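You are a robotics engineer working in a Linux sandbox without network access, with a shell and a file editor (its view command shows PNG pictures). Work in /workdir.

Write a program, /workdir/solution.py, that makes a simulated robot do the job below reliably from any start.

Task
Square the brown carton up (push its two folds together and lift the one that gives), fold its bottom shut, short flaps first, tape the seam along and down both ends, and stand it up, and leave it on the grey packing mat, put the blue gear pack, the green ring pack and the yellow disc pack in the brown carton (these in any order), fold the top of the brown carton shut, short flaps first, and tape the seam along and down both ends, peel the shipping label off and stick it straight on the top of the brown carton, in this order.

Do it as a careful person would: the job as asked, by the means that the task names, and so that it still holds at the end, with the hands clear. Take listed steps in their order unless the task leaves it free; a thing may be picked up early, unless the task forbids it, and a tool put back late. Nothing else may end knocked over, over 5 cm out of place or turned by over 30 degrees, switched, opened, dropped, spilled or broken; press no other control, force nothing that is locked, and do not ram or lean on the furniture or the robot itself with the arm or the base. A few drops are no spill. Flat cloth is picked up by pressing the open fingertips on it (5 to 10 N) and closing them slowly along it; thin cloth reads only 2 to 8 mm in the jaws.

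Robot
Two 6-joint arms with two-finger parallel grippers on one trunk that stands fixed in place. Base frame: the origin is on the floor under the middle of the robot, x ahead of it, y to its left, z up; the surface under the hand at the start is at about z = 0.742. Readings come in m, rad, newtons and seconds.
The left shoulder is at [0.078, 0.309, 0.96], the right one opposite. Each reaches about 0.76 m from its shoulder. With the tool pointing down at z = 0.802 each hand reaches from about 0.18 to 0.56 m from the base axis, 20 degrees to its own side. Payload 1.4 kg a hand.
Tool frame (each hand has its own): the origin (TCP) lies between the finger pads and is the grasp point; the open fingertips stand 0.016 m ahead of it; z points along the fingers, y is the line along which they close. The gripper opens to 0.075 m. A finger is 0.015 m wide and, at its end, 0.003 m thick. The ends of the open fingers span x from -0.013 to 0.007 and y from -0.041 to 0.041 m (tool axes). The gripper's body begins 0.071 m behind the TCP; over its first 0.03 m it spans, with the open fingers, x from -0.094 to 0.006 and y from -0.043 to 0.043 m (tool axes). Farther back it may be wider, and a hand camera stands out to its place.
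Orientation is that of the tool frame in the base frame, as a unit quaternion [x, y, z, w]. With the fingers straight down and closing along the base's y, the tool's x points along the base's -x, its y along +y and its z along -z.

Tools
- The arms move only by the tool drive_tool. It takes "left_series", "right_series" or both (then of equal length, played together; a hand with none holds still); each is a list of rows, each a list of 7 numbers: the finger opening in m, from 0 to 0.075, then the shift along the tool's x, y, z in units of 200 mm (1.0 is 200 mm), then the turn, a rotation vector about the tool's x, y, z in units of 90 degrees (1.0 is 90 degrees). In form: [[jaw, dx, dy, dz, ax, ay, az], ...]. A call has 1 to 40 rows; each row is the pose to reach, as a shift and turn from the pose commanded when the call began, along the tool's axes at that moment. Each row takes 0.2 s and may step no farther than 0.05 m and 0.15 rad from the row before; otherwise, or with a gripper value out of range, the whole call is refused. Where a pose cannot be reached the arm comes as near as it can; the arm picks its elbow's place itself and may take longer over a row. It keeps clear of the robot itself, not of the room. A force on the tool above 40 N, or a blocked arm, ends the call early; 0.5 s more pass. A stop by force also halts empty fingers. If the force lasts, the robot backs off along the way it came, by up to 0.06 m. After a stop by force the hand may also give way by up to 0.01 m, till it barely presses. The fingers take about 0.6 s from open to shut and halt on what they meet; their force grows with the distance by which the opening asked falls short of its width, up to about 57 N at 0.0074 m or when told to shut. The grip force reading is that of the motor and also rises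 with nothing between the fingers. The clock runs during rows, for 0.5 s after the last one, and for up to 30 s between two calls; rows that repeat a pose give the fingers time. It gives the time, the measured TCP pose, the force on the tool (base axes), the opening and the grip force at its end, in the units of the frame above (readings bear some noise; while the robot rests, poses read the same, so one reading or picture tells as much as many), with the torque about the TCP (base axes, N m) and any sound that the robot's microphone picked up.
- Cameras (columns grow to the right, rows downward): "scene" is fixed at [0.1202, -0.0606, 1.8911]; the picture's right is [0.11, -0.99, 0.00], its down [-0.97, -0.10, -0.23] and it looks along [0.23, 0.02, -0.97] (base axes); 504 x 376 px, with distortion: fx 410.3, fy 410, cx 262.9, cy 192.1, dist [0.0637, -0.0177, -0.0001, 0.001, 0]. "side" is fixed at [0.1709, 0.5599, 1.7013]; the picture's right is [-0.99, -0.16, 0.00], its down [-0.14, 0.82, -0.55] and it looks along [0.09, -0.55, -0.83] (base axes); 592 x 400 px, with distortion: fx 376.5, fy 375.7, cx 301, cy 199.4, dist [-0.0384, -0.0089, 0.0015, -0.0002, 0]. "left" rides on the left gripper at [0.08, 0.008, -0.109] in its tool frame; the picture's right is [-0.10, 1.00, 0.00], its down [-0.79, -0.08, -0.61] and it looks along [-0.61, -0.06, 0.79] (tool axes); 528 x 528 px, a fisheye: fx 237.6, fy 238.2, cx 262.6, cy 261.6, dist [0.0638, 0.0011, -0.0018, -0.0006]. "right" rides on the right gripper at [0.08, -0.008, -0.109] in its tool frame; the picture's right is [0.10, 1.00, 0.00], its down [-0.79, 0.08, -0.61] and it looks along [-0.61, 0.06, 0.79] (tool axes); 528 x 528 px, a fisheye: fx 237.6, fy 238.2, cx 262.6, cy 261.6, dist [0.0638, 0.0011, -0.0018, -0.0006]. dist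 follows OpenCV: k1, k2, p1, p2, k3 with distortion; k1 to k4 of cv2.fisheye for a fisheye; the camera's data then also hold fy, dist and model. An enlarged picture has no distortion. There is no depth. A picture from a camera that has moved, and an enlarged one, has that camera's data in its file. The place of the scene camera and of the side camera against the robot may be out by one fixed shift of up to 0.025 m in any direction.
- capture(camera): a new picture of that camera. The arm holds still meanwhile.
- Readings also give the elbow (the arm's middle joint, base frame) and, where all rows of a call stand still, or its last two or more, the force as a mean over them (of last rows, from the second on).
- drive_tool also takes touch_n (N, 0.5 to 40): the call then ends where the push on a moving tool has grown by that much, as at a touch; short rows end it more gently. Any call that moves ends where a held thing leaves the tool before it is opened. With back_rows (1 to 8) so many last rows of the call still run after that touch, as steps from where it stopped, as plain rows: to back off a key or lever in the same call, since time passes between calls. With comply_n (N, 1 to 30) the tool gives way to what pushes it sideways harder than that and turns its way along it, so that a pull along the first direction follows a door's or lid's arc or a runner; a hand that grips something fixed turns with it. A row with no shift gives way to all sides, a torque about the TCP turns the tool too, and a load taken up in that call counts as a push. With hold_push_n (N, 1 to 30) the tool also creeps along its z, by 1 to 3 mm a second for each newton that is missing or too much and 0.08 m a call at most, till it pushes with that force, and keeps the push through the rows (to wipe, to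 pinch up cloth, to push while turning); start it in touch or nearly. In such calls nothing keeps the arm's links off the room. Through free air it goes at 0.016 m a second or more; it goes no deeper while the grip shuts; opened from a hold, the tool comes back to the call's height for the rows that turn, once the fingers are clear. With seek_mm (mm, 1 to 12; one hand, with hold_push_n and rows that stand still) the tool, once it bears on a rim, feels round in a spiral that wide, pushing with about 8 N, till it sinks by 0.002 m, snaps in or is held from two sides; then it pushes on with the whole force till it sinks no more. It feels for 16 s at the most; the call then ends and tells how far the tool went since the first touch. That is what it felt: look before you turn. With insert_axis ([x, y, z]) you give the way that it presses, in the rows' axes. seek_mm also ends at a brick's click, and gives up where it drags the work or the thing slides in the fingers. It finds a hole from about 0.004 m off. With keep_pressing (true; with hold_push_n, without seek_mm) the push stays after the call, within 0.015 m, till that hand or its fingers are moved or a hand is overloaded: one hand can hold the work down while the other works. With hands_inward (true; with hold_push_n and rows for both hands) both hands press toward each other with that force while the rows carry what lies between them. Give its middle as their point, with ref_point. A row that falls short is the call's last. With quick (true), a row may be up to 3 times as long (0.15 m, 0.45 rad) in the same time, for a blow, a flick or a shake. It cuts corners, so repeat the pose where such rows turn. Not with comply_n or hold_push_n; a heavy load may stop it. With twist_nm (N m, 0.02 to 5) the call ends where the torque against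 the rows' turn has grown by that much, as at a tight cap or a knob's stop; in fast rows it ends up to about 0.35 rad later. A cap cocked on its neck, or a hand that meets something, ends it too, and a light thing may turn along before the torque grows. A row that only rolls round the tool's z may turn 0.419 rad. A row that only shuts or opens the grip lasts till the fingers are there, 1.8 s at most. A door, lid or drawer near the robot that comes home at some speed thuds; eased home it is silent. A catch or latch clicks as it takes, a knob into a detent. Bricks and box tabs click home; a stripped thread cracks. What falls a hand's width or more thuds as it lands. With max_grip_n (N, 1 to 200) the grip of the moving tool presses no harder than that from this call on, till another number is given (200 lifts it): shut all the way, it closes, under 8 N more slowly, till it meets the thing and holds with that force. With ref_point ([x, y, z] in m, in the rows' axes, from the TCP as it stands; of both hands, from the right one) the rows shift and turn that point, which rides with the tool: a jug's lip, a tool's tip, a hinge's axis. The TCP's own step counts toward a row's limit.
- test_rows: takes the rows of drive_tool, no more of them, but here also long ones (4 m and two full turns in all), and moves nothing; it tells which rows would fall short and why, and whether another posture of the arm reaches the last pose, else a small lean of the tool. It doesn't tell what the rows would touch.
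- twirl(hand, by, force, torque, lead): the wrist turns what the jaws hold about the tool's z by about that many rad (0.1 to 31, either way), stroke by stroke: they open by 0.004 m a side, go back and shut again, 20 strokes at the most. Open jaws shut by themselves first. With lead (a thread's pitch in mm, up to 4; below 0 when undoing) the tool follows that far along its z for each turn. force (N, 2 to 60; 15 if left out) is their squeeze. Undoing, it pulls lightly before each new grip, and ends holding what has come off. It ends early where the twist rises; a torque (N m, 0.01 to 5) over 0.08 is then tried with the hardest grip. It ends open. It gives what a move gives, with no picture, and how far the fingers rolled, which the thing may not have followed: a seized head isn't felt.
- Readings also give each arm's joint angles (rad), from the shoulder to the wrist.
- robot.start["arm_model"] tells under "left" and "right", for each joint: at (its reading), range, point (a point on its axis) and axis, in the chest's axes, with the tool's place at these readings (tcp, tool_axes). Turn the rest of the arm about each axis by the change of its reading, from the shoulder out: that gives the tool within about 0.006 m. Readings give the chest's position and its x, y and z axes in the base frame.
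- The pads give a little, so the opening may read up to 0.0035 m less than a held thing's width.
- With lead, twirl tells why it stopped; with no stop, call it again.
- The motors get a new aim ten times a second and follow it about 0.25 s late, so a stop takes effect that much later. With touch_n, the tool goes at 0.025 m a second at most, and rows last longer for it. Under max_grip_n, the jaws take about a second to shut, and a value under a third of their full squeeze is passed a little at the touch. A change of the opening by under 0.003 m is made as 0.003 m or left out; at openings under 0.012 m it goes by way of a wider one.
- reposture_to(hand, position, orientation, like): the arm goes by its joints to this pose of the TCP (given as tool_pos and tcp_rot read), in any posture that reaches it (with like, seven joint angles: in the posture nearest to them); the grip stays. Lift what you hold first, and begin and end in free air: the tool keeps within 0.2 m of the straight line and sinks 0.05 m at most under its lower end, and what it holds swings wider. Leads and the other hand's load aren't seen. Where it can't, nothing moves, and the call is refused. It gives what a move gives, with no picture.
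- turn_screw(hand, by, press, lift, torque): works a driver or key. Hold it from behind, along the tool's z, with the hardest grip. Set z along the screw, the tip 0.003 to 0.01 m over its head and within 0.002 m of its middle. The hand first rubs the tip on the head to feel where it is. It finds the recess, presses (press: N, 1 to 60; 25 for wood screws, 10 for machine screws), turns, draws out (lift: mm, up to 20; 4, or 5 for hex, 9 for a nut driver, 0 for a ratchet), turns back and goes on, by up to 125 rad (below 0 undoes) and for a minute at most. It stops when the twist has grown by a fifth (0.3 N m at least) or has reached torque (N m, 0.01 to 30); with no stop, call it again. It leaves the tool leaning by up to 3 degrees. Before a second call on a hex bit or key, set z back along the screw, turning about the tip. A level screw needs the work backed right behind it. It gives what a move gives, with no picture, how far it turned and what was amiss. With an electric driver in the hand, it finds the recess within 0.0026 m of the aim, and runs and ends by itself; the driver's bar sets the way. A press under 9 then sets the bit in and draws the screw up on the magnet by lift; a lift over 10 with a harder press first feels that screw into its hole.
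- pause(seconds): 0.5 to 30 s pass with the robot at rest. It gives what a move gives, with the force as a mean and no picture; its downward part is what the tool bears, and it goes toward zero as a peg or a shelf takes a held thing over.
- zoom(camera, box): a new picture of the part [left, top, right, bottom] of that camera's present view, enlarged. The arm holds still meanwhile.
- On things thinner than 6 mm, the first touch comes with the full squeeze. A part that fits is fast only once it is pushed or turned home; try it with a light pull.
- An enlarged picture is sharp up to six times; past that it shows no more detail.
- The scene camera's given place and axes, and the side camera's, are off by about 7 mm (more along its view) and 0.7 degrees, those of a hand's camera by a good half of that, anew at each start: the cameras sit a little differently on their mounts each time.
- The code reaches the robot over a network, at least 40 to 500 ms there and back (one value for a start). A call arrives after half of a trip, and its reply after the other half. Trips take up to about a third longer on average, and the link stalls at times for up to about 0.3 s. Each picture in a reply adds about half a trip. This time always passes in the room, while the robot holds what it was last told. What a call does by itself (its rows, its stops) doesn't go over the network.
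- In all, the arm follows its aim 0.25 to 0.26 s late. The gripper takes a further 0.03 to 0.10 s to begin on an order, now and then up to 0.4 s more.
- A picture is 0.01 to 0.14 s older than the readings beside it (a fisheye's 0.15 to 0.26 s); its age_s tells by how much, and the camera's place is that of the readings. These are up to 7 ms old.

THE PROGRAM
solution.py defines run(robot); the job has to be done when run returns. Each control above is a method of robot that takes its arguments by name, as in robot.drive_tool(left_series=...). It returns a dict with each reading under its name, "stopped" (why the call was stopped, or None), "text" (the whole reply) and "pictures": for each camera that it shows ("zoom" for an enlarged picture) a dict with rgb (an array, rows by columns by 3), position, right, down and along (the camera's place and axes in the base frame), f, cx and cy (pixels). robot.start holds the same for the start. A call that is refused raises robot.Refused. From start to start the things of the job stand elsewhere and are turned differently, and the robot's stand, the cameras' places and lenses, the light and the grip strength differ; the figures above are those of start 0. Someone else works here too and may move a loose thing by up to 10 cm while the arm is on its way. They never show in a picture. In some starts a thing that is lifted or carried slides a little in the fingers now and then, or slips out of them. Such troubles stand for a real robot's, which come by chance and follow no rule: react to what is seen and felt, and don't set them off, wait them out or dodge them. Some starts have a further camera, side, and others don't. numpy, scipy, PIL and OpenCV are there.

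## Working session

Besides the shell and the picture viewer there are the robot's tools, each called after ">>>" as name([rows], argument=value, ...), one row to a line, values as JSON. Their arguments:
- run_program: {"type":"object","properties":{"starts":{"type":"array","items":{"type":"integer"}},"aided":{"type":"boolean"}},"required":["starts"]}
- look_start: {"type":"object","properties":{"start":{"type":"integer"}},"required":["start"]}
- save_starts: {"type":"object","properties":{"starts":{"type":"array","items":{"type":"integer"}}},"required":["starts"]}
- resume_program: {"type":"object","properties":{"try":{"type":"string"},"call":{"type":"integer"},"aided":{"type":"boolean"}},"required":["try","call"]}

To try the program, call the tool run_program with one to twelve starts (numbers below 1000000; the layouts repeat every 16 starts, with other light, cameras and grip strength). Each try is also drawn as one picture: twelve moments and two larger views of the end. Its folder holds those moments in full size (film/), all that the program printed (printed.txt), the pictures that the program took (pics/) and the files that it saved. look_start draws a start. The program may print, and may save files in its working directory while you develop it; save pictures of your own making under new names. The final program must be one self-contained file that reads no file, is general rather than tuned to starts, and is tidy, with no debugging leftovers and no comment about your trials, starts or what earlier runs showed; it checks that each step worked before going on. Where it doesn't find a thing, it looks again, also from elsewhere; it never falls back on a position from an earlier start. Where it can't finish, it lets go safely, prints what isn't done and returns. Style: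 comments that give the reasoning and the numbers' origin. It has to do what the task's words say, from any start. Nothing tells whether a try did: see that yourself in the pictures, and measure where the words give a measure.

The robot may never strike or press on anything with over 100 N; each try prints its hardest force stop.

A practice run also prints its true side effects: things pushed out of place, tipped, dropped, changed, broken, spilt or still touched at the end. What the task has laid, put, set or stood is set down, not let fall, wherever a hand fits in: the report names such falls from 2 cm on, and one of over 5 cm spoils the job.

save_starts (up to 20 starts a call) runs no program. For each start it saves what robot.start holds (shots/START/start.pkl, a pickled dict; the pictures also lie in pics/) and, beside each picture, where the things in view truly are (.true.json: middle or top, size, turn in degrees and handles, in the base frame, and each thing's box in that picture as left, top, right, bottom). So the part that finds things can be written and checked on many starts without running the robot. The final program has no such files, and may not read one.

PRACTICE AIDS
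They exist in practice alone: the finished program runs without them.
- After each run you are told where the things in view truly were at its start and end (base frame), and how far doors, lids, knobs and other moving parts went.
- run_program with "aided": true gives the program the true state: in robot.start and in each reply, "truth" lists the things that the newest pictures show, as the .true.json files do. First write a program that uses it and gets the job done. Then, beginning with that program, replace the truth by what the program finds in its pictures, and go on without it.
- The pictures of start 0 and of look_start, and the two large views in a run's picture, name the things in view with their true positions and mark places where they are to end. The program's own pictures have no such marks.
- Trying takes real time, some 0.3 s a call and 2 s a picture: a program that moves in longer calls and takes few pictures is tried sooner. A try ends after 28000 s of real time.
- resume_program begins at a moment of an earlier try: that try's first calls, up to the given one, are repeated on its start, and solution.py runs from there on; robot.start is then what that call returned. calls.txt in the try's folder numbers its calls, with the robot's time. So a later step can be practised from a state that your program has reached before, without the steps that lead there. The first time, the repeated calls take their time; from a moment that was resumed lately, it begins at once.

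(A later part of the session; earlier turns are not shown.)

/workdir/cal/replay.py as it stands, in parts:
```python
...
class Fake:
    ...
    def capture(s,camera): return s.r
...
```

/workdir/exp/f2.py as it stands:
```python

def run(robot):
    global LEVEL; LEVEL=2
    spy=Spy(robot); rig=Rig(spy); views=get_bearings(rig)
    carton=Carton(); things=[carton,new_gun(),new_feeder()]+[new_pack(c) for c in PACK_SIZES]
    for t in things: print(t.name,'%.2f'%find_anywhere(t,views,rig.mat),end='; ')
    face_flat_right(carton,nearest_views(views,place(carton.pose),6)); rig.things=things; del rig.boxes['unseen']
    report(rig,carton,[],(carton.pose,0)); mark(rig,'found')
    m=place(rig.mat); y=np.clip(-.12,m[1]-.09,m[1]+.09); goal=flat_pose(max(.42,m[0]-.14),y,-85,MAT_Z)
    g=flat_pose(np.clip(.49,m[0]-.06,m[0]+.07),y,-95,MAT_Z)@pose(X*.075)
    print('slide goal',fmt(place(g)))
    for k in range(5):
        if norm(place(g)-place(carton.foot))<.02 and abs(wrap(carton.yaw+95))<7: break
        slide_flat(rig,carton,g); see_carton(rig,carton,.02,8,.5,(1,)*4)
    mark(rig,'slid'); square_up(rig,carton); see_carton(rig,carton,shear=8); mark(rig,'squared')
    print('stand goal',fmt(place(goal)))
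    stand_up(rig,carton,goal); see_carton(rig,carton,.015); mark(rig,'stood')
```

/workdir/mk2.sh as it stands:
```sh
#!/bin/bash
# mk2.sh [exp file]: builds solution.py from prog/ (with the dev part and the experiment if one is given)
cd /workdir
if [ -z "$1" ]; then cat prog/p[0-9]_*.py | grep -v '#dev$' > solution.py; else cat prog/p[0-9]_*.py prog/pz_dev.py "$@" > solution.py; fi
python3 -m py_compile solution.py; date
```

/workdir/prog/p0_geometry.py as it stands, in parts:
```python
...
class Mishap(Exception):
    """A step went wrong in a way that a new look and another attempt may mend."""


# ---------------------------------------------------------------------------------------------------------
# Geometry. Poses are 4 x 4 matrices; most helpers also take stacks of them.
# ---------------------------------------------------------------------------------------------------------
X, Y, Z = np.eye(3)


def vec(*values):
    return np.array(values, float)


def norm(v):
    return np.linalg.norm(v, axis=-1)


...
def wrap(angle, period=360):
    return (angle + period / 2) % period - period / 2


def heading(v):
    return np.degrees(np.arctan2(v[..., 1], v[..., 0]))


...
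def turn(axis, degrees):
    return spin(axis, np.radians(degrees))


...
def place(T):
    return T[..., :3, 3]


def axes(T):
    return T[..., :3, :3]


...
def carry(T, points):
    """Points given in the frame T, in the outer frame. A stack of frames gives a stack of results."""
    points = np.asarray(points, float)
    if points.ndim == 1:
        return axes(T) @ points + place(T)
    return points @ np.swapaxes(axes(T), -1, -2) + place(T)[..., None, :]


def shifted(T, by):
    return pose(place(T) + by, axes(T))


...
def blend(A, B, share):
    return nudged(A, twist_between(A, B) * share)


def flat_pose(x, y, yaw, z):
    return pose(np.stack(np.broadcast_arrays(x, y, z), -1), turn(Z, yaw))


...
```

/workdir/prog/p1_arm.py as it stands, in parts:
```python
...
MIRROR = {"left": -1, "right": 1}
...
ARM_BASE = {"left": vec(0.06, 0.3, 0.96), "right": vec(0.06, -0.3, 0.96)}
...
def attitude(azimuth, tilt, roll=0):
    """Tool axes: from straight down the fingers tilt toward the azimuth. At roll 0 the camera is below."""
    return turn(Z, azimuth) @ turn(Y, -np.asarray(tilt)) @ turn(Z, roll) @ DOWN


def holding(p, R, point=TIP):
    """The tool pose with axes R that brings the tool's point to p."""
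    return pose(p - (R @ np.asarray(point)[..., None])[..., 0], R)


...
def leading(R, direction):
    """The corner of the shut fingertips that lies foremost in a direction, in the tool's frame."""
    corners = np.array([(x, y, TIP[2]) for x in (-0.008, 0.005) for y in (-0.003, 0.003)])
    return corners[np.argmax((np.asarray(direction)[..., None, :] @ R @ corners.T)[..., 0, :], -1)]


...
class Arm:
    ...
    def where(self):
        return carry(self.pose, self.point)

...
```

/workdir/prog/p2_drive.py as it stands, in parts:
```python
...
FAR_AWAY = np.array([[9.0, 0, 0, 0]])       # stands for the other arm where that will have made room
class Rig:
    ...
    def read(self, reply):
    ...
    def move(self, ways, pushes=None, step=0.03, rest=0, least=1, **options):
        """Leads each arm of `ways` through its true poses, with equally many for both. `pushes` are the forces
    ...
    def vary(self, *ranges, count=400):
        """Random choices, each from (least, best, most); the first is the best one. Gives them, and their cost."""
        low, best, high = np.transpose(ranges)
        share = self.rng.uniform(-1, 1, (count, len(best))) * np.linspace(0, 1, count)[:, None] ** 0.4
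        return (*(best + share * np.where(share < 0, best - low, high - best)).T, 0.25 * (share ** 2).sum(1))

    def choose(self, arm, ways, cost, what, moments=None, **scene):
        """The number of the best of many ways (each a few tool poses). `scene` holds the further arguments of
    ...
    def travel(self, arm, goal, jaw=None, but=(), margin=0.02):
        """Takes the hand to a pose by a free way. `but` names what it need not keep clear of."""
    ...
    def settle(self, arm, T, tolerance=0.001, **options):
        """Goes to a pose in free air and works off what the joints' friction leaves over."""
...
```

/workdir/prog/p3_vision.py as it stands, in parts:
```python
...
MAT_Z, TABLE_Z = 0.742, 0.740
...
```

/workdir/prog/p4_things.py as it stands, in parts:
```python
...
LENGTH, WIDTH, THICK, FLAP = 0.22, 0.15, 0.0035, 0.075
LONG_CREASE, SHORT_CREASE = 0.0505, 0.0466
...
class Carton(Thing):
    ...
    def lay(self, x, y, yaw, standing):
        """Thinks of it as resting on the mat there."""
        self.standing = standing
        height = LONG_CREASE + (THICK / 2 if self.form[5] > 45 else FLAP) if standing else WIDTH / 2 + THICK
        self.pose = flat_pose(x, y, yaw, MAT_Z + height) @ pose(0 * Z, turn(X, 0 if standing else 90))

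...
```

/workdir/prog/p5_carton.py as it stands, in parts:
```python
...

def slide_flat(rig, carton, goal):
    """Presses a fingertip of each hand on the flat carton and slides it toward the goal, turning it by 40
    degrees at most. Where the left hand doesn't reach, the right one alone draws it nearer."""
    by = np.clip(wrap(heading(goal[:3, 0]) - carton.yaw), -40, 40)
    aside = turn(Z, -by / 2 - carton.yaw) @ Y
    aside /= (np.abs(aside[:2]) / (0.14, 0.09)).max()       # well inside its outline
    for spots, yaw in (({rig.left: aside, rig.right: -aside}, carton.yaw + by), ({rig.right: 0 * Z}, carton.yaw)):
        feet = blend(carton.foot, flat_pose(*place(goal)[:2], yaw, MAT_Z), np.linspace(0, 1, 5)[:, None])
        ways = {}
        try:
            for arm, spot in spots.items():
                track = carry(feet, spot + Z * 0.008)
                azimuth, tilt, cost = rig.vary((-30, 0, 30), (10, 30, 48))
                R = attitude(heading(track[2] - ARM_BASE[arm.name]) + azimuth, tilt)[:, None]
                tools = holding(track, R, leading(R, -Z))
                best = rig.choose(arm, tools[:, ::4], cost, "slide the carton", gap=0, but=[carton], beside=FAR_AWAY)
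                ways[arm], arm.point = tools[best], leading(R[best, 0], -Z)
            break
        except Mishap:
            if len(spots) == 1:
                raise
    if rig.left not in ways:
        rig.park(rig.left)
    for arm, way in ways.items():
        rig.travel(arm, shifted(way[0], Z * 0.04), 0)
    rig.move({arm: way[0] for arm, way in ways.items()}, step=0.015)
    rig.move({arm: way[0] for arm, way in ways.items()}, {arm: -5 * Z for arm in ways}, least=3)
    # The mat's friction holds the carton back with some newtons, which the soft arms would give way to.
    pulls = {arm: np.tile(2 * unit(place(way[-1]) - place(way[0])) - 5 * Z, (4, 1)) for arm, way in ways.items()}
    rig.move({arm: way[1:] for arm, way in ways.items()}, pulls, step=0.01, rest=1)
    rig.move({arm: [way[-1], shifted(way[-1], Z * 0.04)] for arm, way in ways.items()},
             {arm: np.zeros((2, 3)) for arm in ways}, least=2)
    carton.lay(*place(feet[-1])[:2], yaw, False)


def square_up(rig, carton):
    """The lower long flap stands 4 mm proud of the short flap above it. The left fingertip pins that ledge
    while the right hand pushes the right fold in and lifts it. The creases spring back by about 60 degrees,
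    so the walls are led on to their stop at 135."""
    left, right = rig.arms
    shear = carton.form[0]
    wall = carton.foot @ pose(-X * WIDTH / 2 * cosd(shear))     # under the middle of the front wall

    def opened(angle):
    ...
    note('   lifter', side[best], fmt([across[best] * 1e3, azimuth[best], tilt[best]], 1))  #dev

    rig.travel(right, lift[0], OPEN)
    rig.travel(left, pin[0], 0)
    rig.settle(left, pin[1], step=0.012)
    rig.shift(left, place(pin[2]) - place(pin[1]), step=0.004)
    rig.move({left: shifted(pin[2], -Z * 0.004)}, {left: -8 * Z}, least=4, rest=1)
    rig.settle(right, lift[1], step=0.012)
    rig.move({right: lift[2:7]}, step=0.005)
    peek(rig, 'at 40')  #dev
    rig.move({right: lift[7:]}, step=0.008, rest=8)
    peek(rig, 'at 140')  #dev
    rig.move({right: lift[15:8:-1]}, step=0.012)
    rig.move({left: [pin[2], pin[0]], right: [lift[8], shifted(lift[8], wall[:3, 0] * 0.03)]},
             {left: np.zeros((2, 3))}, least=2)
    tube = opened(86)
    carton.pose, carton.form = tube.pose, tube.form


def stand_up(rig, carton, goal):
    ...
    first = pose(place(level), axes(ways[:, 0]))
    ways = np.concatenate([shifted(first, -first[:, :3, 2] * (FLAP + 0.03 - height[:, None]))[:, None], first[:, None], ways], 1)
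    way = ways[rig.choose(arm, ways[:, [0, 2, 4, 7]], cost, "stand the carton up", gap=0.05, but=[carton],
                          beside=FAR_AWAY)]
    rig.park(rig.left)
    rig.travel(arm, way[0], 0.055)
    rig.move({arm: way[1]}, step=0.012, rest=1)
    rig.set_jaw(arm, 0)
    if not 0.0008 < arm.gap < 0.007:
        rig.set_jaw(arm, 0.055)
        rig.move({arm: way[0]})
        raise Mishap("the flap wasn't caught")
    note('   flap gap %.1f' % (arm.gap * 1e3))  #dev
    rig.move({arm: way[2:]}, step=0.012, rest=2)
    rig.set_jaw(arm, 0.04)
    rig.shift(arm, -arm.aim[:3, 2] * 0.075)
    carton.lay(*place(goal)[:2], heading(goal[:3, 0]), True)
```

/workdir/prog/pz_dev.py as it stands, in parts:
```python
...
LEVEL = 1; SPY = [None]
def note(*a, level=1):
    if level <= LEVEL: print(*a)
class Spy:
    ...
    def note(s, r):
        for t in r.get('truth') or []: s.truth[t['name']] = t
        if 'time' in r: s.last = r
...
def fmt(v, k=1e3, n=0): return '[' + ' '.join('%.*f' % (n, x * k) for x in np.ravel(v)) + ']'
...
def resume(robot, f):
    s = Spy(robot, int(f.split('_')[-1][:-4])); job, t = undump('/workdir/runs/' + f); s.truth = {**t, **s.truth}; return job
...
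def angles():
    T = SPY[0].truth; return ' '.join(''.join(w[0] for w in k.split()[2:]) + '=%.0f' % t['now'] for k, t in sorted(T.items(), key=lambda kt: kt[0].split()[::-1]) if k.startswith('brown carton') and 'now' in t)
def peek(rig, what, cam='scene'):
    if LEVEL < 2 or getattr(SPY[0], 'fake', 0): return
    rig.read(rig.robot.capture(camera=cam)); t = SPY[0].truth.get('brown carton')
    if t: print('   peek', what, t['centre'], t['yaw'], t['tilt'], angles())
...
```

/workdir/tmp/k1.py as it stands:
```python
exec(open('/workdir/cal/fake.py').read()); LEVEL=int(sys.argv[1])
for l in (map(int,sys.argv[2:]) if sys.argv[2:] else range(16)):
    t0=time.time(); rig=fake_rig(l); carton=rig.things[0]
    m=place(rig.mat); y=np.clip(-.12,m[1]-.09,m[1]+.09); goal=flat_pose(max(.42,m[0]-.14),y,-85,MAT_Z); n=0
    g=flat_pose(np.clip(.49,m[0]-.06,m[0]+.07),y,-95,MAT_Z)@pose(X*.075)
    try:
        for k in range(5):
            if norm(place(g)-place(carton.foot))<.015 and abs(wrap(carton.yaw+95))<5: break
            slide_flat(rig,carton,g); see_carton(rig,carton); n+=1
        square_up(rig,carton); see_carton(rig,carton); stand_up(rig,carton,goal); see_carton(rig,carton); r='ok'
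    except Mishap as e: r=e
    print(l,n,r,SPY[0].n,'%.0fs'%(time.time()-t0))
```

```bash
cd /workdir && python3 - <<'EOF'
import re
s=open('prog/p5_carton.py').read()
a=s.index('def slide_flat'); b=s.index('def square_up')
new='''def slide_flat(rig, carton, goal):
    """Takes the flat carton between two fingertips, by its folds or its flaps' edges, and slides it toward the
    goal, turning it by 40 degrees at most. Pressed on from above, it would stick to the mat."""
    by = np.clip(wrap(heading(goal[:3, 0]) - carton.yaw), -40, 40)
    feet = blend(carton.foot, flat_pose(*place(goal)[:2], carton.yaw + by, MAT_Z), np.linspace(0, 1, 5)[:, None])
    quarters = round((carton.yaw + by / 2 + 90) / 90)
    rightward, forward = (turn(Z, -90 * quarters) @ v for v in (X, Y))
    half = LONG_CREASE + FLAP if quarters % 2 else (LENGTH + WIDTH) / 2
    flanks = np.array([(x, y, -1) for x in (0, -1) for y in (-0.47, 0.47)]).T      # the shut fingers' edges

    def grip(arm, offset):
        inward = -MIRROR[arm.name] * rightward
        spot = offset * forward - half * inward
        spot[2] = 0.002 if spot[0] < -0.1 else 0.0055       # the right part of the flat stands 5 mm off the mat
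        normals = axes(feet) @ inward
        azimuth, tilt, roll, cost = rig.vary((-70, 0, 70), (20, 35, 50), (70, 90, 110), count=1500)
        R = attitude(heading(normals[2]) + azimuth, tilt, roll * (np.arange(1500) % 2 * 2 - 1))
        overhang = (normals[::4] @ R @ flanks / (R @ flanks)[:, 2:]).max((1, 2))
        R, cost = R[overhang < 0.25], cost[overhang < 0.25]
        points = leading(R, normals[2])
        rise = (R @ (points - leading(R, -Z))[..., None])[:, 2]
        track = np.vstack([carry(feet[0], spot - 0.014 * inward), carry(feet, spot)])
        tools = holding(track + rise[:, None] * Z, R[:, None], points[:, None])
        best = rig.choose(arm, tools[:, [0, 3, 5]], cost, "slide the carton", gap=0, but=[carton], beside=FAR_AWAY)
        return tools[best], points[best], normals

    grips = first_of(lambda offset: {arm: grip(arm, offset) for arm in rig.arms}, (0, -0.04, 0.04, -0.09, 0.09))
    for arm, (way, arm.point, normals) in grips.items():
        rig.travel(arm, shifted(way[0], Z * 0.04), 0)
        rig.settle(arm, way[0], step=0.012)
    rig.move({arm: shifted(way[1], 0.003 * normals[0]) for arm, (way, _, normals) in grips.items()}, step=0.005)
    rig.move({arm: way[1:] for arm, (way, _, normals) in grips.items()},
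             {arm: 3 * normals for arm, (way, _, normals) in grips.items()}, step=0.01, least=3, rest=2)
    note('   lag', *(fmt(arm.where() - carry(arm.aim, arm.point)) + fmt(arm.force, 1) for arm in grips), level=2)  #dev
    rig.move({arm: shifted(way[-1], np.array([0 * Z, -0.01 * normals[-1], 0.04 * Z - 0.01 * normals[-1]]))
              for arm, (way, _, normals) in grips.items()}, {arm: np.zeros((3, 3)) for arm in grips}, least=2)
    carton.lay(*place(goal)[:2], carton.yaw + by, False)


'''
s=s[:a]+new+s[b:]
s=s.replace("""    if not 0.0008 < arm.gap < 0.007:
""","""    note('   flap gap %.1f' % (arm.gap * 1e3))  #dev
    peek(rig, 'pinch', 'right')  #dev
    if not 0.0003 < arm.gap < 0.007:
""").replace("""        raise Mishap("the flap wasn't caught")
    note('   flap gap %.1f' % (arm.gap * 1e3))  #dev
""","""        raise Mishap("the flap wasn't caught")
""")
open('prog/p5_carton.py','w').write(s)
s=open('prog/p0_geometry.py').read()
s=s.replace('''another attempt may mend."""
''','''another attempt may mend."""


def first_of(attempt, options):
    """What the attempt gives for the first of the options with which it doesn't fail."""
    for option in options[:-1]:
        try:
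            return attempt(option)
        except Mishap:
            continue
    return attempt(options[-1])
''')
open('prog/p0_geometry.py','w').write(s)
EOF
time python3 tmp/k1.py 2 2>&1 | grep -v 'lag\|flap gap' | cut -c1-260 | awk '{ if ($1=="choose") printf "%s.%s %s/%s; ", substr($2,1,1),$3,$(NF-4),$(NF-2); else if ($1=="lifter") printf "%s ", $0; else print }'
```

```text
l.slide 0.90/0.22; r.slide 1.00/0.03; l.pin 1.00/0.11; r.lift 0.99/0.31;    lifter -1 [33 148 43] r.stand 0.37/0.16; 0 1 ok 33 3s
l.slide 0.67/0.08; r.slide 0.76/0.26; l.pin 1.00/0.00; r.lift 1.00/0.45;    lifter -1 [-37 111 51] r.stand 0.40/0.12; 1 1 ok 32 2s
   why slide the carton 0.1(room 0.02 blue pack0#42 5 arm 999) -0.0(room -0.01 blue pack0#41 -4 arm 999) -0.3(room -0.05 blue pack0#39 -13 arm 999)
   why slide the carton 0.2(room 0.03 blue pack0#42 5 arm 999) -0.1(room 0.02 blue pack0#41 -1 arm 999) -0.1(room -0.03 blue pack0#40 -13 arm 999)
   why slide the carton 0.3(room 0.06 feeder0#75 8 arm 999) 0.2(room 0.03 feeder0#75 8 arm 999) -0.1(room -0.02 blue pack0#45 -6 arm 999)
l.slide 1.00/0.08; r.slide 0.99/0.09; l.pin 1.00/0.11; r.lift 1.00/0.36;    lifter -1 [30 150 40] r.stand 0.36/0.13; 2 1 ok 35 3s
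l.slide 0.37/0.14; r.slide 1.00/0.23; l.pin 1.00/0.00; r.lift 1.00/0.00;    lifter -1 [-30 128 44] r.stand 0.63/0.13; 3 1 ok 32 1s
   why slide the carton -1.0(room -0.20 table#11 22 arm 999) 0.3(room 0.32 green pack0#66 6 arm 999) -1.2(room 0.35 green pack0#13 -9 arm 999)
   why slide the carton -2.0(room -0.40 green pack0#48 12 arm 999) -1.5(room -0.29 green pack0#47 -0 arm 999) -1.6(room -0.33 green pack0#41 -15 arm 999)
   why slide the carton -2.7(room -0.54 table#11 29 arm 999) 1.0(room 0.19 table#11 25 arm 999) -0.5(room 0.61 green pack0#15 -7 arm 999)
   why slide the carton -0.2(room -0.05 green pack0#15 22 arm 999) -0.6(room 0.67 green pack0#17 -3 arm 999) -1.2(room 0.91 green pack0#17 -6 arm 999)
   why slide the carton -6.0(room -1.20 table#11 29 arm 999) -2.4(room -0.48 feeder0#55 22 arm 999) -0.2(room 0.23 feeder1#59 -4 arm 999)
4 0 the left hand has no room to slide the carton 0 0s
l.slide 0.95/0.08; r.slide 0.53/0.50; l.pin 1.00/0.00; r.lift 1.00/0.00;    lifter -1 [-30 130 45] r.stand 0.55/0.15; 5 1 ok 33 2s
l.slide 1.00/0.21; r.slide 0.94/0.17;    why slide the carton -0.7(room -0.13 feeder0#26 -19 arm 999) -1.2(room 0.49 feeder0#26 -19 arm 999) -0.6(room 1.07 feeder1#27 -9 arm 999)
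   why slide the carton -0.5(room -0.09 feeder0#27 -25 arm 999) -0.4(room 0.55 feeder0#55 -6 arm 999) 0.7(room 0.74 feeder1#55 10 arm 999)
   why slide the carton -0.8(room -0.16 feeder0#27 -17 arm 999) -1.4(room 0.46 feeder0#26 -22 arm 999) -1.1(room 1.06 feeder0#27 -17 arm 999)
   why slide the carton -0.2(room -0.03 feeder0#27 -31 arm 999) -0.2(room 0.66 feeder1#67 -4 arm 999) 1.0(room 1.08 yellow pack0#27 21 arm 999)
   why slide the carton -3.1(room -0.61 feeder0#67 -31 arm 999) -0.1(room -0.02 feeder0#66 -34 arm 999) -2.8(room 0.61 feeder0#26 -44 arm 999)
6 1 the left hand has no room to slide the carton 11 1s
l.slide 0.61/0.30;    why slide the carton -0.1(room -0.02 gun5#7 -11 arm 999) 0.4(room 0.59 gun7#27 7 arm 999) 1.0(room 0.87 table#3 34 arm 999)
   why slide the carton 0.6(room 0.12 yellow pack0#51 46 arm 999) 0.3(room 0.06 yellow pack0#43 17 arm 999) -0.0(room -0.01 yellow pack0#40 -3 arm 999)
l.slide 0.91/0.10;    why slide the carton -1.1(room -0.23 gun5#47 -12 arm 999) -0.6(room 0.34 gun7#55 -10 arm 999) 1.0(room 0.83 gun6#10 22 arm 999)
l.slide 0.99/0.05; r.slide 0.97/0.39; l.pin 1.00/0.00; r.lift 1.00/0.00;    lifter -1 [-29 129 44] r.stand 0.37/0.29; 7 1 ok 32 3s
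l.slide 0.43/0.07; r.slide 0.78/0.27; l.pin 1.00/0.11; r.lift 0.52/0.31;    lifter -1 [33 148 43] r.stand 0.62/0.29; 8 1 ok 33 4s
l.slide 0.13/0.55; r.slide 1.00/0.02; l.pin 1.00/0.00; r.lift 1.00/0.45;    lifter -1 [-37 111 51] r.stand 0.52/0.20; 9 1 ok 32 2s
l.slide 1.00/0.00;    why slide the carton -0.0(room -0.00 gun5#17 -12 arm 999) -0.1(room -0.03 gun6#19 -5 arm 999) -0.1(room -0.02 gun4#15 -0 arm 999)
l.slide 1.00/0.00;    why slide the carton -0.1(room -0.01 gun0#24 -13 arm 999) -0.0(room -0.00 gun6#23 -13 arm 999) -0.0(room -0.00 gun6#23 -5 arm 999)
l.slide 1.00/0.11;    why slide the carton -0.4(room -0.08 gun1#27 -16 arm 999) -0.5(room -0.10 gun0#26 -14 arm 999) -0.5(room -0.10 gun0#26 -14 arm 999)
l.slide 1.00/0.00; r.slide 1.00/0.23; l.pin 1.00/0.00; r.lift 0.46/0.33;    lifter -1 [-37 112 43] r.stand 0.76/0.28; 10 1 ok 32 2s
   why slide the carton 0.4(room 0.07 blue pack0#42 8 arm 999) 0.2(room 0.04 blue pack0#42 2 arm 999) -0.1(room -0.01 blue pack0#41 1 arm 999)
l.slide 0.63/0.46; r.slide 1.00/0.17; l.pin 1.00/0.00; r.lift 0.87/0.36;    lifter -1 [-34 111 51] r.stand 0.51/0.17; 11 1 ok 32 2s
l.slide 1.00/0.03;    why slide the carton -0.0(room -0.00 gun3#47 -8 arm 999) 0.1(room 0.26 gun3#53 1 arm 999) 1.0(room 0.43 gun3#58 19 arm 999)
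l.slide 1.00/0.00; r.slide 0.98/0.33; l.pin 1.00/0.00; r.lift 1.00/0.00;    lifter -1 [-31 129 44] r.stand 0.56/0.23; 12 1 ok 32 2s
l.slide 1.00/0.02; r.slide 0.95/0.45; l.pin 1.00/0.00; r.lift 1.00/0.00;    lifter -1 [-30 128 44] r.stand 0.63/0.13; 13 1 ok 32 1s
l.slide 0.73/0.03;    why slide the carton -0.2(room -0.04 gun6#41 -12 arm 999) 0.2(room 0.12 gun4#43 3 arm 999) 0.6(room 0.13 gun3#56 39 arm 999)
l.slide 0.78/0.09; r.slide 0.16/0.36; l.pin 1.00/0.16; r.lift 1.00/0.36;    lifter -1 [32 148 40] r.stand 0.44/0.22; 14 1 ok 33 4s
l.slide 0.93/0.42; r.slide 1.00/0.11; l.pin 1.00/0.11; r.lift 0.99/0.31;    lifter -1 [33 148 43] r.stand 0.37/0.16; 15 1 ok 33 3s
real	0m36.703s
user	0m36.244s
sys	0m0.389s
```

```bash
cd /workdir && python3 - <<'EOF'
s=open('prog/p5_carton.py').read()
old=s[s.index("        azimuth, tilt, roll, cost = rig.vary((-70, 0, 70), (20, 35, 50)"):s.index("        track = np.vstack([carry(feet[0], spot - 0.014")]
new='''        azimuth, tilt, cost = rig.vary((-110, 0, 110), (5, 30, 55), count=6000)
        R = attitude(heading(carry(feet[2], spot) - ARM_BASE[arm.name]) + azimuth, tilt, rig.rng.uniform(-180, 180, 6000))
        points = leading(R, normals[2])
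        rise = (R @ (points - leading(R, -Z))[..., None])[:, 2]
        # The tip has to meet the low edge with its very end, or with a flank that doesn't hang over it.
        square = ((normals[::4] @ R @ flanks / (R @ flanks)[:, 2:]).max((1, 2)) < 0.3) & (rise[:, 0] < 0.0045)
        R, points, rise, cost = R[square], points[square], rise[square], cost[square]
'''
s=s.replace(old,new)
open('prog/p5_carton.py','w').write(s)
EOF
cat > short.sh <<'EOF'
#!/bin/bash
grep -v 'lag\[\|lag \|flap gap' | cut -c1-260 | awk '{ if ($1=="choose") printf "%s.%s %s/%s; ", substr($2,1,1),$3,$(NF-4),$(NF-2); else if ($1=="lifter") printf "%s ", $0; else print }'
EOF
time python3 tmp/k1.py 2 2>&1 | ./short.sh | sed 's/l.pin.*r.stand/../'
```

```text
l.slide 1.00/0.00; r.slide 1.00/0.00; .. 0.41/0.21; 0 1 ok 33 3s
l.slide 1.00/0.04; r.slide 1.00/0.00; .. 0.50/0.25; 1 1 ok 33 2s
   why slide the carton -0.1(room 0.02 blue pack0#52 -1 arm 999) -0.0(room -0.00 blue pack0#42 -5 arm 999) -0.2(room -0.04 blue pack0#46 -15 arm 999)
   why slide the carton 0.2(room 0.03 blue pack0#42 6 arm 999) -0.1(room 0.01 blue pack0#41 -1 arm 999) -0.2(room -0.04 blue pack0#40 -12 arm 999)
   why slide the carton 0.1(room 0.03 blue pack0#15 25 arm 999) 0.9(room 0.24 blue pack0#14 11 arm 999) 0.1(room 0.53 feeder0#19 1 arm 999)
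l.slide 1.00/0.01; r.slide 1.00/0.00; .. 0.39/0.17; 2 1 ok 33 3s
l.slide 1.00/0.00; r.slide 1.00/0.00; .. 0.76/0.28; 3 1 ok 32 2s
   why slide the carton -1.3(room -0.25 table#8 42 arm 999) 0.8(room 0.50 green pack0#64 16 arm 999) -1.1(room 0.71 green pack0#13 -9 arm 999)
   why slide the carton -0.6(room -0.11 green pack0#67 15 arm 999) -0.2(room -0.05 green pack0#19 -6 arm 999) -0.2(room -0.04 green pack0#6 -16 arm 999)
   why slide the carton -2.4(room -0.48 table#11 14 arm 999) -0.0(room 0.19 table#11 9 arm 999) -0.2(room 0.24 green pack0#24 -4 arm 999)
   why slide the carton 0.6(room 0.13 green pack0#23 26 arm 999) 0.3(room 0.84 green pack0#14 3 arm 999) -0.0(room 1.27 green pack0#13 -0 arm 999)
   why slide the carton -4.9(room -0.99 table#8 39 arm 999) -1.1(room -0.21 table#8 35 arm 999) 0.7(room 0.56 green pack0#64 13 arm 999)
4 0 the left hand has no room to slide the carton 0 1s
l.slide 1.00/0.02; r.slide 1.00/0.00; .. 0.56/0.17; 5 1 ok 32 2s
l.slide 1.00/0.01; r.slide 1.00/0.02;    why slide the carton -0.0(room -0.01 feeder0#26 -3 arm 999) 0.0(room 0.60 feeder0#26 0 arm 999) 1.0(room 0.88 feeder1#27 20 arm 999)
   why slide the carton -0.1(room -0.02 feeder0#9 -17 arm 999) 0.1(room 0.44 feeder1#55 2 arm 999) 1.0(room 0.37 yellow pack0#19 32 arm 999)
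   why slide the carton -0.1(room -0.02 leaflet#22 -21 arm 999) -0.7(room 0.60 feeder0#26 -11 arm 999) -0.7(room 1.14 feeder1#26 -11 arm 999)
l.slide 0.18/0.01; r.slide 1.00/0.17; .. 0.47/0.32; 6 2 ok 42 2s
l.slide 0.95/0.03;    why slide the carton -0.1(room -0.01 gun5#46 -6 arm 999) 1.0(room 0.58 gun5#37 29 arm 999) 1.0(room 1.10 gun6#55 64 arm 999)
l.slide 1.00/0.01; r.slide 1.00/0.01; .. 0.46/0.36; 7 1 ok 32 2s
l.slide 0.82/0.06; r.slide 1.00/0.00; .. 0.81/0.53; 8 1 ok 33 4s
l.slide 1.00/0.05; r.slide 1.00/0.00; .. 0.64/0.31; 9 1 ok 33 2s
l.slide 1.00/0.00;    why slide the carton -0.0(room -0.00 gun6#18 -12 arm 999) -0.2(room -0.03 gun6#19 8 arm 999) -0.2(room -0.03 gun4#14 22 arm 999)
l.slide 1.00/0.00; r.slide 1.00/0.00; .. 0.82/0.35; 10 1 ok 33 2s
l.slide 0.70/0.03; r.slide 1.00/0.00; .. 0.64/0.31; 11 1 ok 33 2s
l.slide 1.00/0.00; r.slide 1.00/0.00; .. 0.64/0.31; 12 1 ok 32 2s
l.slide 1.00/0.00; r.slide 1.00/0.00; .. 0.76/0.28; 13 1 ok 32 2s
l.slide 1.00/0.05;    why slide the carton -0.5(room 0.87 gun7#7 -3 arm 999) 1.0(room 0.75 gun5#36 9 arm 999) 1.0(room 0.72 gun4#55 21 arm 999)
l.slide 0.60/0.01; r.slide 1.00/0.01; .. 0.39/0.19; 14 1 ok 33 3s
l.slide 1.00/0.00; r.slide 1.00/0.00; .. 0.41/0.21; 15 1 ok 33 3s
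real	0m36.200s
user	0m35.807s
sys	0m0.385s
```

```bash
cd /workdir && python3 - <<'EOF'
s=open('prog/p5_carton.py').read()
s=s.replace('''    feet = blend(carton.foot, flat_pose(*place(goal)[:2], carton.yaw + by, MAT_Z), np.linspace(0, 1, 5)[:, None])
    quarters''','''    quarters''')
s=s.replace("    def grip(arm, offset):\n","    def grip(arm, feet, offset):\n")
s=s.replace('''    grips = first_of(lambda offset: {arm: grip(arm, offset) for arm in rig.arms}, (0, -0.04, 0.04, -0.09, 0.09))
''','''    def plan(option):
        end = flat_pose(*place(goal)[:2] + (0, option[0]), carton.yaw + by, MAT_Z)
        feet = blend(carton.foot, end, np.linspace(0, 1, 5)[:, None])
        return {arm: grip(arm, feet, option[1]) for arm in rig.arms}, end

    grips, end = first_of(plan, list(itertools.product((0, -0.025, 0.025), (0, -0.045, 0.045, -0.09, 0.09))))
''')
s=s.replace("    carton.lay(*place(goal)[:2], carton.yaw + by, False)\n","    carton.lay(*place(end)[:2], carton.yaw + by, False)\n")
open('prog/p5_carton.py','w').write(s)
for f in ('tmp/k1.py','exp/f2.py'):
    s=open(f).read()
    s=s.replace("norm(place(g)-place(carton.foot))<.015 and abs(wrap(carton.yaw+95))<5","(abs(place(g)-place(carton.foot))<(.015,.035,1)).all() and abs(wrap(carton.yaw+95))<7")
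    s=s.replace("norm(place(g)-place(carton.foot))<.02 and abs(wrap(carton.yaw+95))<7","(abs(place(g)-place(carton.foot))<(.015,.035,1)).all() and abs(wrap(carton.yaw+95))<7")
    open(f,'w').write(s)
EOF
python3 tmp/k1.py 2 4 2>&1 | ./short.sh | tail -1; ./mk2.sh exp/f2.py
```

```text
l.slide 1.00/0.02; r.slide 1.00/0.00; l.pin 1.00/0.00; r.lift 1.00/0.00;    lifter -1 [-24 131 45] r.stand 0.69/0.31; 4 1 ok 32 4s
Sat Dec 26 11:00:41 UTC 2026
```

>>> run_program(starts=[22,21], aided=true)

```text
start 22: the program crashed; ended at 200 s after 95 calls; force stops 0; side effects: none; picture: runs/064_start22/film.png
truly, at the start (base frame, m): grey packing mat top [0.385, -0.25, 0.742], turned -90.0 degrees; blue gear pack middle [0.365, 0.194, 0.754], turned -23.0 degrees; brown carton inside top [0.38, -0.178, 0.82], turned -172.0 degrees; green ring pack middle [0.233, 0.035, 0.755], turned -68.0 degrees; yellow disc pack middle [0.452, 0.069, 0.754], turned 3.0 degrees; shipping label middle [0.55, 0.064, 0.815], turned -101.0 degrees; brown carton left wall middle [0.42, -0.217, 0.75], turned to 2.0 degrees (shut 90.0, open 0.0); brown carton left bottom flap middle [0.409, -0.133, 0.75], turned to 0.0 degrees (shut 90.0, open 0.0); brown carton left top flap middle [0.432, -0.302, 0.75], turned to 0.0 degrees (shut 90.0, open 0.0); brown carton front bottom flap middle [0.374, -0.134, 0.744], turned to 0.0 degrees (shut 90.0, open 0.0); brown carton front top flap middle [0.397, -0.31, 0.744], turned to 0.0 degrees (shut 90.0, open 0.0); brown carton back wall middle [0.237, -0.242, 0.753], turned to 178.0 degrees (shut 90.0, open 0.0); brown carton back bottom flap middle [0.225, -0.154, 0.753], turned to 0.0 degrees (shut 90.0, open 0.0); brown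 carton back top flap middle [0.249, -0.33, 0.753], turned to 0.0 degrees (shut 90.0, open 0.0); brown carton right bottom flap middle [0.191, -0.163, 0.746], turned to -0.0 degrees (shut 90.0, open 0.0); leaflet middle [0.707, -0.406, 0.873], turned -94.0 degrees
truly, at the end (base frame, m): brown carton middle [0.478, -0.157, 0.744], turned -102.0 degrees; grey packing mat top [0.385, -0.25, 0.742], turned -90.0 degrees; blue gear pack middle [0.365, 0.194, 0.754], turned -23.0 degrees; brown carton inside top [0.434, -0.148, 0.821], turned -102.0 degrees; green ring pack middle [0.233, 0.035, 0.755], turned -68.0 degrees; yellow disc pack middle [0.452, 0.069, 0.754], turned 3.0 degrees; shipping label middle [0.55, 0.064, 0.815], turned -101.0 degrees; brown carton back bottom flap middle [0.36, -0.286, 0.753], turned to -0.4 degrees (shut 90.0, open 0.0); brown carton back wall middle [0.447, -0.304, 0.753], turned to 178.0 degrees (shut 90.0, open 0.0); brown carton front bottom flap middle [0.391, -0.139, 0.744], turned to -0.1 degrees (shut 90.0, open 0.0); brown carton left bottom flap middle [0.402, -0.106, 0.751], turned to -0.4 degrees (shut 90.0, open 0.0); brown carton back top flap middle [0.534, -0.322, 0.753], turned to 0.4 degrees (shut 90.0, open 0.0); brown carton left wall middle [0.485, -0.123, 0.75], turned to 2.0 degrees (shut 90.0, open 0.0); red tape gun middle [0.369, -0.591, 0.769], turned 10.0 degrees; brown carton front top flap middle [0.565, -0.175, 0.744], turned to 0.1 degrees (shut 90.0, open 0.0); brown carton left top flap middle [0.568, -0.14, 0.75], turned to 0.2 degrees (shut 90.0, open 0.0)
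truly, parts that move: brown carton left wall turns from 90 (shut) to 0 (open) degrees: 2 at the start, 2 to 2 on the way, 2 at the end; brown carton left bottom flap turns from 90 (shut) to 0 (open) degrees: 0 at the start, -0.4 to 0 on the way, -0.4 at the end; brown carton left top flap turns from 90 (shut) to 0 (open) degrees: 0 at the start, 0 to 0.2 on the way, 0.2 at the end; brown carton front bottom flap turns from 90 (shut) to 0 (open) degrees: 0 at the start, -0.2 to 0 on the way, -0.1 at the end; brown carton front top flap turns from 90 (shut) to 0 (open) degrees: 0 at the start, 0 to 0.2 on the way, 0.1 at the end; brown carton back wall turns from 90 (shut) to 0 (open) degrees: 178 at the start, 178 to 178 on the way, 178 at the end; brown carton back bottom flap turns from 90 (shut) to 0 (open) degrees: 0 at the start, -0.4 to 0.3 on the way, -0.4 at the end; brown carton back top flap turns from 90 (shut) to 0 (open) degrees: 0 at the start, 0 to 0.4 on the way, 0.4 at the end
carton 0.98; gun 0.54; feeder 0.66; blue pack 0.65; green pack 0.88; yellow pack 0.61;    slots [0.80 0.02]
  saw 27 carton 0.98 [310 -229 823] yaw -172.6 [2 0 0 0 -0 0 0 -0 -0] moved [0 0 0]
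== found at call 27, t 41, real 67
slide goal [448 -233 742]
   choose left slide the carton free 1.00 cost 0.01 of 60
   choose right slide the carton free 1.00 cost 0.02 of 60
   lag [-8 3 -4][-6 6 0] [-6 -4 -0][-3 -3 3]
  saw 41 carton 0.92 [416 -251 821] yaw -146.1 [3 -3 -2 -2 -2 3 3 2 1] moved [-32 -18 1]
   choose left slide the carton free 0.23 cost 0.00 of 60
   choose right slide the carton free 0.51 cost 0.29 of 240
   lag [-2 -1 -3][6 0 -2] [-3 3 0][-3 -1 2]
  saw 55 carton 0.96 [451 -231 820] yaw -106.9 [3 -3 -2 -2 -1 1 3 0 0] moved [3 1 -0]
      err [-0.8 -0.0 -0.1] 0.3 bbf=-0 fbf=0 lbf=0 rbf=-0 btf=0 ftf=0 ltf=0 bw=178 lw=2
   choose left slide the carton free 1.00 cost 0.04 of 360
   choose right slide the carton free 1.00 cost 0.00 of 60
   lag [5 3 0][4 -0 -1] [-1 -1 -0][-3 -3 2]
  saw 66 carton 0.88 [453 -228 821] yaw -95.9 [2 -2 -1 -1 -1 1 3 -0 0] moved [5 5 1]
      err [1.3 0.8 0.3] 0.3 bbf=-0 fbf=0 lbf=0 rbf=-0 btf=0 ftf=0 ltf=0 bw=178 lw=2
== slid at call 66, t 131, real 188
   choose left pin the carton free 1.00 cost 0.07 of 180
   choose right lift the fold free 1.00 cost 0.29 of 411
   lifter -1 [27 149 48]
   peek at 40 [0.46, -0.156, 0.744] -96.0 0 bbf=-0 fbf=-0 lbf=0 rbf=-0 btf=0 ftf=0 ltf=0 bw=178 lw=2
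   peek at 140 [0.46, -0.156, 0.744] -96.0 0 bbf=-0 fbf=-0 lbf=0 rbf=-0 btf=0 ftf=0 ltf=0 bw=178 lw=2
  saw 88 carton 0.95 [461 -229 821] yaw -101.9 [2 8 1 -3 -2 3 3 -1 -1] moved [0 -71 0]
      err [-2.2 -0.5 0.5] 0.3 bbf=-0 fbf=-0 lbf=-0 rbf=-0 btf=0 ftf=0 ltf=0 bw=178 lw=2
== squared at call 88, t 180, real 257
stand goal [420 -158 742]
   choose right stand the carton up free 0.21 cost 0.14 of 60
   flap gap 0.0
   peek pinch [0.478, -0.157, 0.744] -102.0 0 bbf=-0 fbf=-0 lbf=-0 rbf=-0 btf=0 ftf=0 ltf=0 bw=178 lw=2
Traceback (most recent call last):
  File "solution.py", line 1455, in run
    stand_up(rig,carton,goal); see_carton(rig,carton,.015); mark(rig,'stood')
    ~~~~~~~~^^^^^^^^^^^^^^^^^
  File "solution.py", line 1374, in stand_up
    raise Mishap("the flap wasn't caught")
<run_path>.Mishap: the flap wasn't caught

start 21: the program ran to its end; ended at 197 s after 91 calls; force stops 0; side effects: none; picture: runs/064_start21/film.png
truly, at the start (base frame, m): brown carton middle [0.535, -0.275, 0.744], turned -90.0 degrees; grey packing mat top [0.535, -0.35, 0.742], turned -90.0 degrees; blue gear pack middle [0.576, -0.059, 0.754], turned 70.0 degrees; brown carton inside top [0.49, -0.275, 0.82], turned -90.0 degrees; green ring pack middle [0.374, -0.03, 0.755], turned 34.0 degrees; yellow disc pack middle [0.514, 0.106, 0.754], turned 22.0 degrees; shipping label middle [0.631, -0.04, 0.815], turned -90.0 degrees; brown carton front bottom flap middle [0.446, -0.275, 0.744], turned to 0.0 degrees (shut 90.0, open 0.0); brown carton left bottom flap middle [0.45, -0.24, 0.75], turned to 0.0 degrees (shut 90.0, open 0.0); brown carton back bottom flap middle [0.446, -0.425, 0.753], turned to 0.0 degrees (shut 90.0, open 0.0); brown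 carton right bottom flap middle [0.45, -0.46, 0.746], turned to -0.0 degrees (shut 90.0, open 0.0); brown carton left wall middle [0.535, -0.24, 0.75], turned to 2.0 degrees (shut 90.0, open 0.0); brown carton back wall middle [0.535, -0.425, 0.753], turned to 178.0 degrees (shut 90.0, open 0.0); brown carton right wall middle [0.535, -0.46, 0.746], turned to 2.0 degrees (shut 90.0, open 0.0); brown carton left top flap middle [0.62, -0.24, 0.75], turned to 0.0 degrees (shut 90.0, open 0.0); brown carton front top flap middle [0.624, -0.275, 0.744], turned to 0.0 degrees (shut 90.0, open 0.0)
truly, at the end (base frame, m): brown carton middle [0.395, -0.255, 0.868], turned -85.0 degrees; grey packing mat top [0.535, -0.35, 0.742], turned -90.0 degrees; blue gear pack middle [0.576, -0.059, 0.754], turned 70.0 degrees; brown carton inside top [0.471, -0.248, 0.913], turned -85.0 degrees; green ring pack middle [0.374, -0.03, 0.755], turned 34.0 degrees; yellow disc pack middle [0.514, 0.106, 0.754], turned 22.0 degrees; shipping label middle [0.631, -0.04, 0.815], turned -90.0 degrees; brown carton front bottom flap middle [0.394, -0.255, 0.957], turned to -0.1 degrees (shut 90.0, open 0.0); brown carton left bottom flap middle [0.461, -0.146, 0.953], turned to 0.4 degrees (shut 90.0, open 0.0); brown carton right bottom flap middle [0.481, -0.368, 0.953], turned to -0.0 degrees (shut 90.0, open 0.0); brown carton back bottom flap middle [0.55, -0.259, 0.957], turned to -3.3 degrees (shut 90.0, open 0.0); brown carton left wall middle [0.461, -0.146, 0.868], turned to 82.9 degrees (shut 90.0, open 0.0); brown carton right wall middle [0.482, -0.368, 0.868], turned to 82.9 degrees (shut 90.0, open 0.0); brown carton back wall middle [0.548, -0.259, 0.868], turned to 97.1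 degrees (shut 90.0, open 0.0); brown carton front top flap middle [0.395, -0.255, 0.78], turned to 1.2 degrees (shut 90.0, open 0.0); brown carton left top flap middle [0.461, -0.147, 0.784], turned to 1.3 degrees (shut 90.0, open 0.0)
truly, parts that move: brown carton front bottom flap turns from 90 (shut) to 0 (open) degrees: 0 at the start, -0.1 to 0.9 on the way, -0.1 at the end; brown carton left bottom flap turns from 90 (shut) to 0 (open) degrees: 0 at the start, 0 to 0.4 on the way, 0.4 at the end; brown carton back bottom flap turns from 90 (shut) to 0 (open) degrees: 0 at the start, -18 to 0.2 on the way, -3.3 at the end; brown carton right bottom flap turns from 90 (shut) to 0 (open) degrees: -0 at the start, -0 to -0 on the way, -0 at the end; brown carton left wall turns from 90 (shut) to 0 (open) degrees: 2 at the start, 2 to 83.5 on the way, 82.9 at the end; brown carton back wall turns from 90 (shut) to 0 (open) degrees: 178 at the start, 45 to 178 on the way, 97.1 at the end; brown carton right wall turns from 90 (shut) to 0 (open) degrees: 2 at the start, 2 to 135 on the way, 82.9 at the end; brown carton left top flap turns from 90 (shut) to 0 (open) degrees: 0 at the start, 0 to 1.3 on the way, 1.3 at the end
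carton 0.80; gun 0.67; feeder 0.70; blue pack 0.97; green pack 0.99; yellow pack 0.65;    slots [0.01 0.55]
  saw 27 carton 0.92 [534 -351 822] yaw -90.2 [2 -0 -0 -0 -1 -0 0 -0 -0] moved [0 0 0]
      err [0.4 -0.3 1.0] 0.0 bbf=0 fbf=0 lbf=0 rbf=-0 btf=0 ftf=0 ltf=0 rtf=-0 bw=178 lw=2 rw=2
== found at call 27, t 46, real 71
slide goal [483 -335 742]
   choose left slide the carton free 1.00 cost 0.01 of 60
   choose right slide the carton free 1.00 cost 0.00 of 60
   lag [-1 -17 8][6 -5 -1] [-0 22 -4][4 -2 -2]
  saw 44 carton 0.91 [535 -320 821] yaw -105.1 [2 2 -1 -0 -0 2 0 -1 -1] moved [51 15 1]
      err [-0.1 -0.1 1.0] 0.2 bbf=0 fbf=0 lbf=0 rbf=-0 btf=0 ftf=0 ltf=0 rtf=-0 bw=178 lw=2 rw=2
   choose left slide the carton free 0.34 cost 0.04 of 240
   choose right slide the carton free 1.00 cost 0.00 of 60
   lag [10 9 -1][5 -1 -2] [-1 13 -2][-1 1 0]
  saw 58 carton 0.92 [494 -325 822] yaw -98.4 [2 1 -0 0 -0 2 0 -1 -1] moved [10 10 1]
      err [-1.5 -0.1 1.2] -0.1 bbf=0 fbf=0 lbf=0 rbf=-0 btf=0 ftf=0 ltf=0 rtf=-0 bw=178 lw=2 rw=2
== slid at call 58, t 110, real 151
   choose left pin the carton free 1.00 cost 0.00 of 60
   choose right lift the fold free 1.00 cost 0.00 of 60
   lifter -1 [-25 129 45]
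   peek at 40 [0.518, -0.251, 0.744] -101.0 0 bbf=0 fbf=-0 lbf=0 rbf=-0 btf=0 ftf=0 ltf=0 rtf=-0 bw=146 lw=34 rw=34
   peek at 140 [0.519, -0.251, 0.745] -101.0 1 bbf=0 fbf=1 lbf=0 rbf=-0 btf=-5 ftf=0 ltf=0 rtf=-0 bw=45 lw=34 rw=135
  saw 78 carton 0.81 [517 -261 821] yaw -101.5 [83 -2 -1 1 0 2 -0 -1 0] moved [13 -5 -1]
      err [-0.1 -0.4 0.4] -0.3 bbf=0 fbf=-0 lbf=0 rbf=-0 btf=-1 ftf=0 ltf=0 rtf=-0 bw=97 lw=83 rw=83
== squared at call 78, t 155, real 217
stand goal [420 -261 742]
   choose right stand the carton up free 0.61 cost 0.20 of 60
   flap gap 2.7
   peek pinch [0.52, -0.249, 0.746] -103.0 3 bbf=-18 fbf=-0 lbf=0 rbf=-0 btf=-1 ftf=0 ltf=0 rtf=-0 bw=98 lw=82 rw=82
  saw 91 carton 0.83 [471 -258 870] yaw -85.0 [83 -2 6 -4 -1 1 -1 -1 1] moved [51 3 2]
      err [-0.3 -0.1 1.4] 0.2 bbf=-3 fbf=-0 lbf=0 rbf=-0 btf=-1 ftf=1 ltf=1 rtf=-0 bw=97 lw=83 rw=83
== stood at call 91, t 197, real 274
```

```bash
cd /workdir && ls runs/064_start22/pics | grep png | tail -8; sed -n 66,88p runs/064_start22/calls.txt | tr '\n' ';'; cat > exp/f4.py <<'EOF'

def run(robot):
    global LEVEL; LEVEL=2
    rig=resume(robot,'064_start22/state_66.pkl'); carton=rig.things[0]
    square_up(rig,carton)
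EOF
python3 - <<'EOF'
s=open('/workdir/prog/p5_carton.py').read()
s=s.replace("""    rig.move({right: lift[2:7]}, step=0.005)
    peek(rig, 'at 40')  #dev
""","""    watch(rig, left, right)  #dev
    rig.move({right: lift[2]}, step=0.005, rest=1)
    watch(rig, right)  #dev
    rig.move({right: lift[3]}, step=0.005, rest=1)  #dev
    watch(rig, left, right)  #dev
    rig.move({right: lift[3:7]}, step=0.005)
    peek(rig, 'at 40')  #dev
""")
open('/workdir/prog/p5_carton.py','w').write(s)
open('/workdir/prog/pz_dev.py','a').write('''def watch(rig, *arms, level=2):
    """pictures that don't teach the model, and how each arm stands against its aim"""
    if LEVEL < level or SPY[0].fake: return
    for a in arms: rig.read(rig.robot.capture(camera=a.name))
    print('   watch', SPY[0].n, *(a.name[0] + fmt(a.where() - carry(a.aim, a.point)) + fmt(a.force, 1) for a in arms), angles())
''')
EOF
./mk2.sh exp/f4.py
```

```text
069_right.png
081_left.png
083_right.png
101_scene.png
103_scene.png
108_left.png
110_right.png
116_right.png
66 131.0 s capture;67 133.9 s drive_tool;68 140.5 s drive_tool;69 141.9 s drive_tool;70 142.9 s drive_tool;71 143.9 s drive_tool;72 144.9 s drive_tool;73 146.5 s drive_tool;74 148.2 s drive_tool;75 149.6 s drive_tool;76 150.6 s drive_tool;77 151.6 s drive_tool;78 152.6 s drive_tool;79 159.0 s drive_tool;80 159.2 s capture;81 167.4 s drive_tool;82 167.5 s capture;83 171.0 s drive_tool;84 172.6 s drive_tool;85 177.6 s drive_tool;86 177.7 s capture;87 179.9 s drive_tool;88 180.0 s capture;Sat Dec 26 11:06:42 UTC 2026
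```

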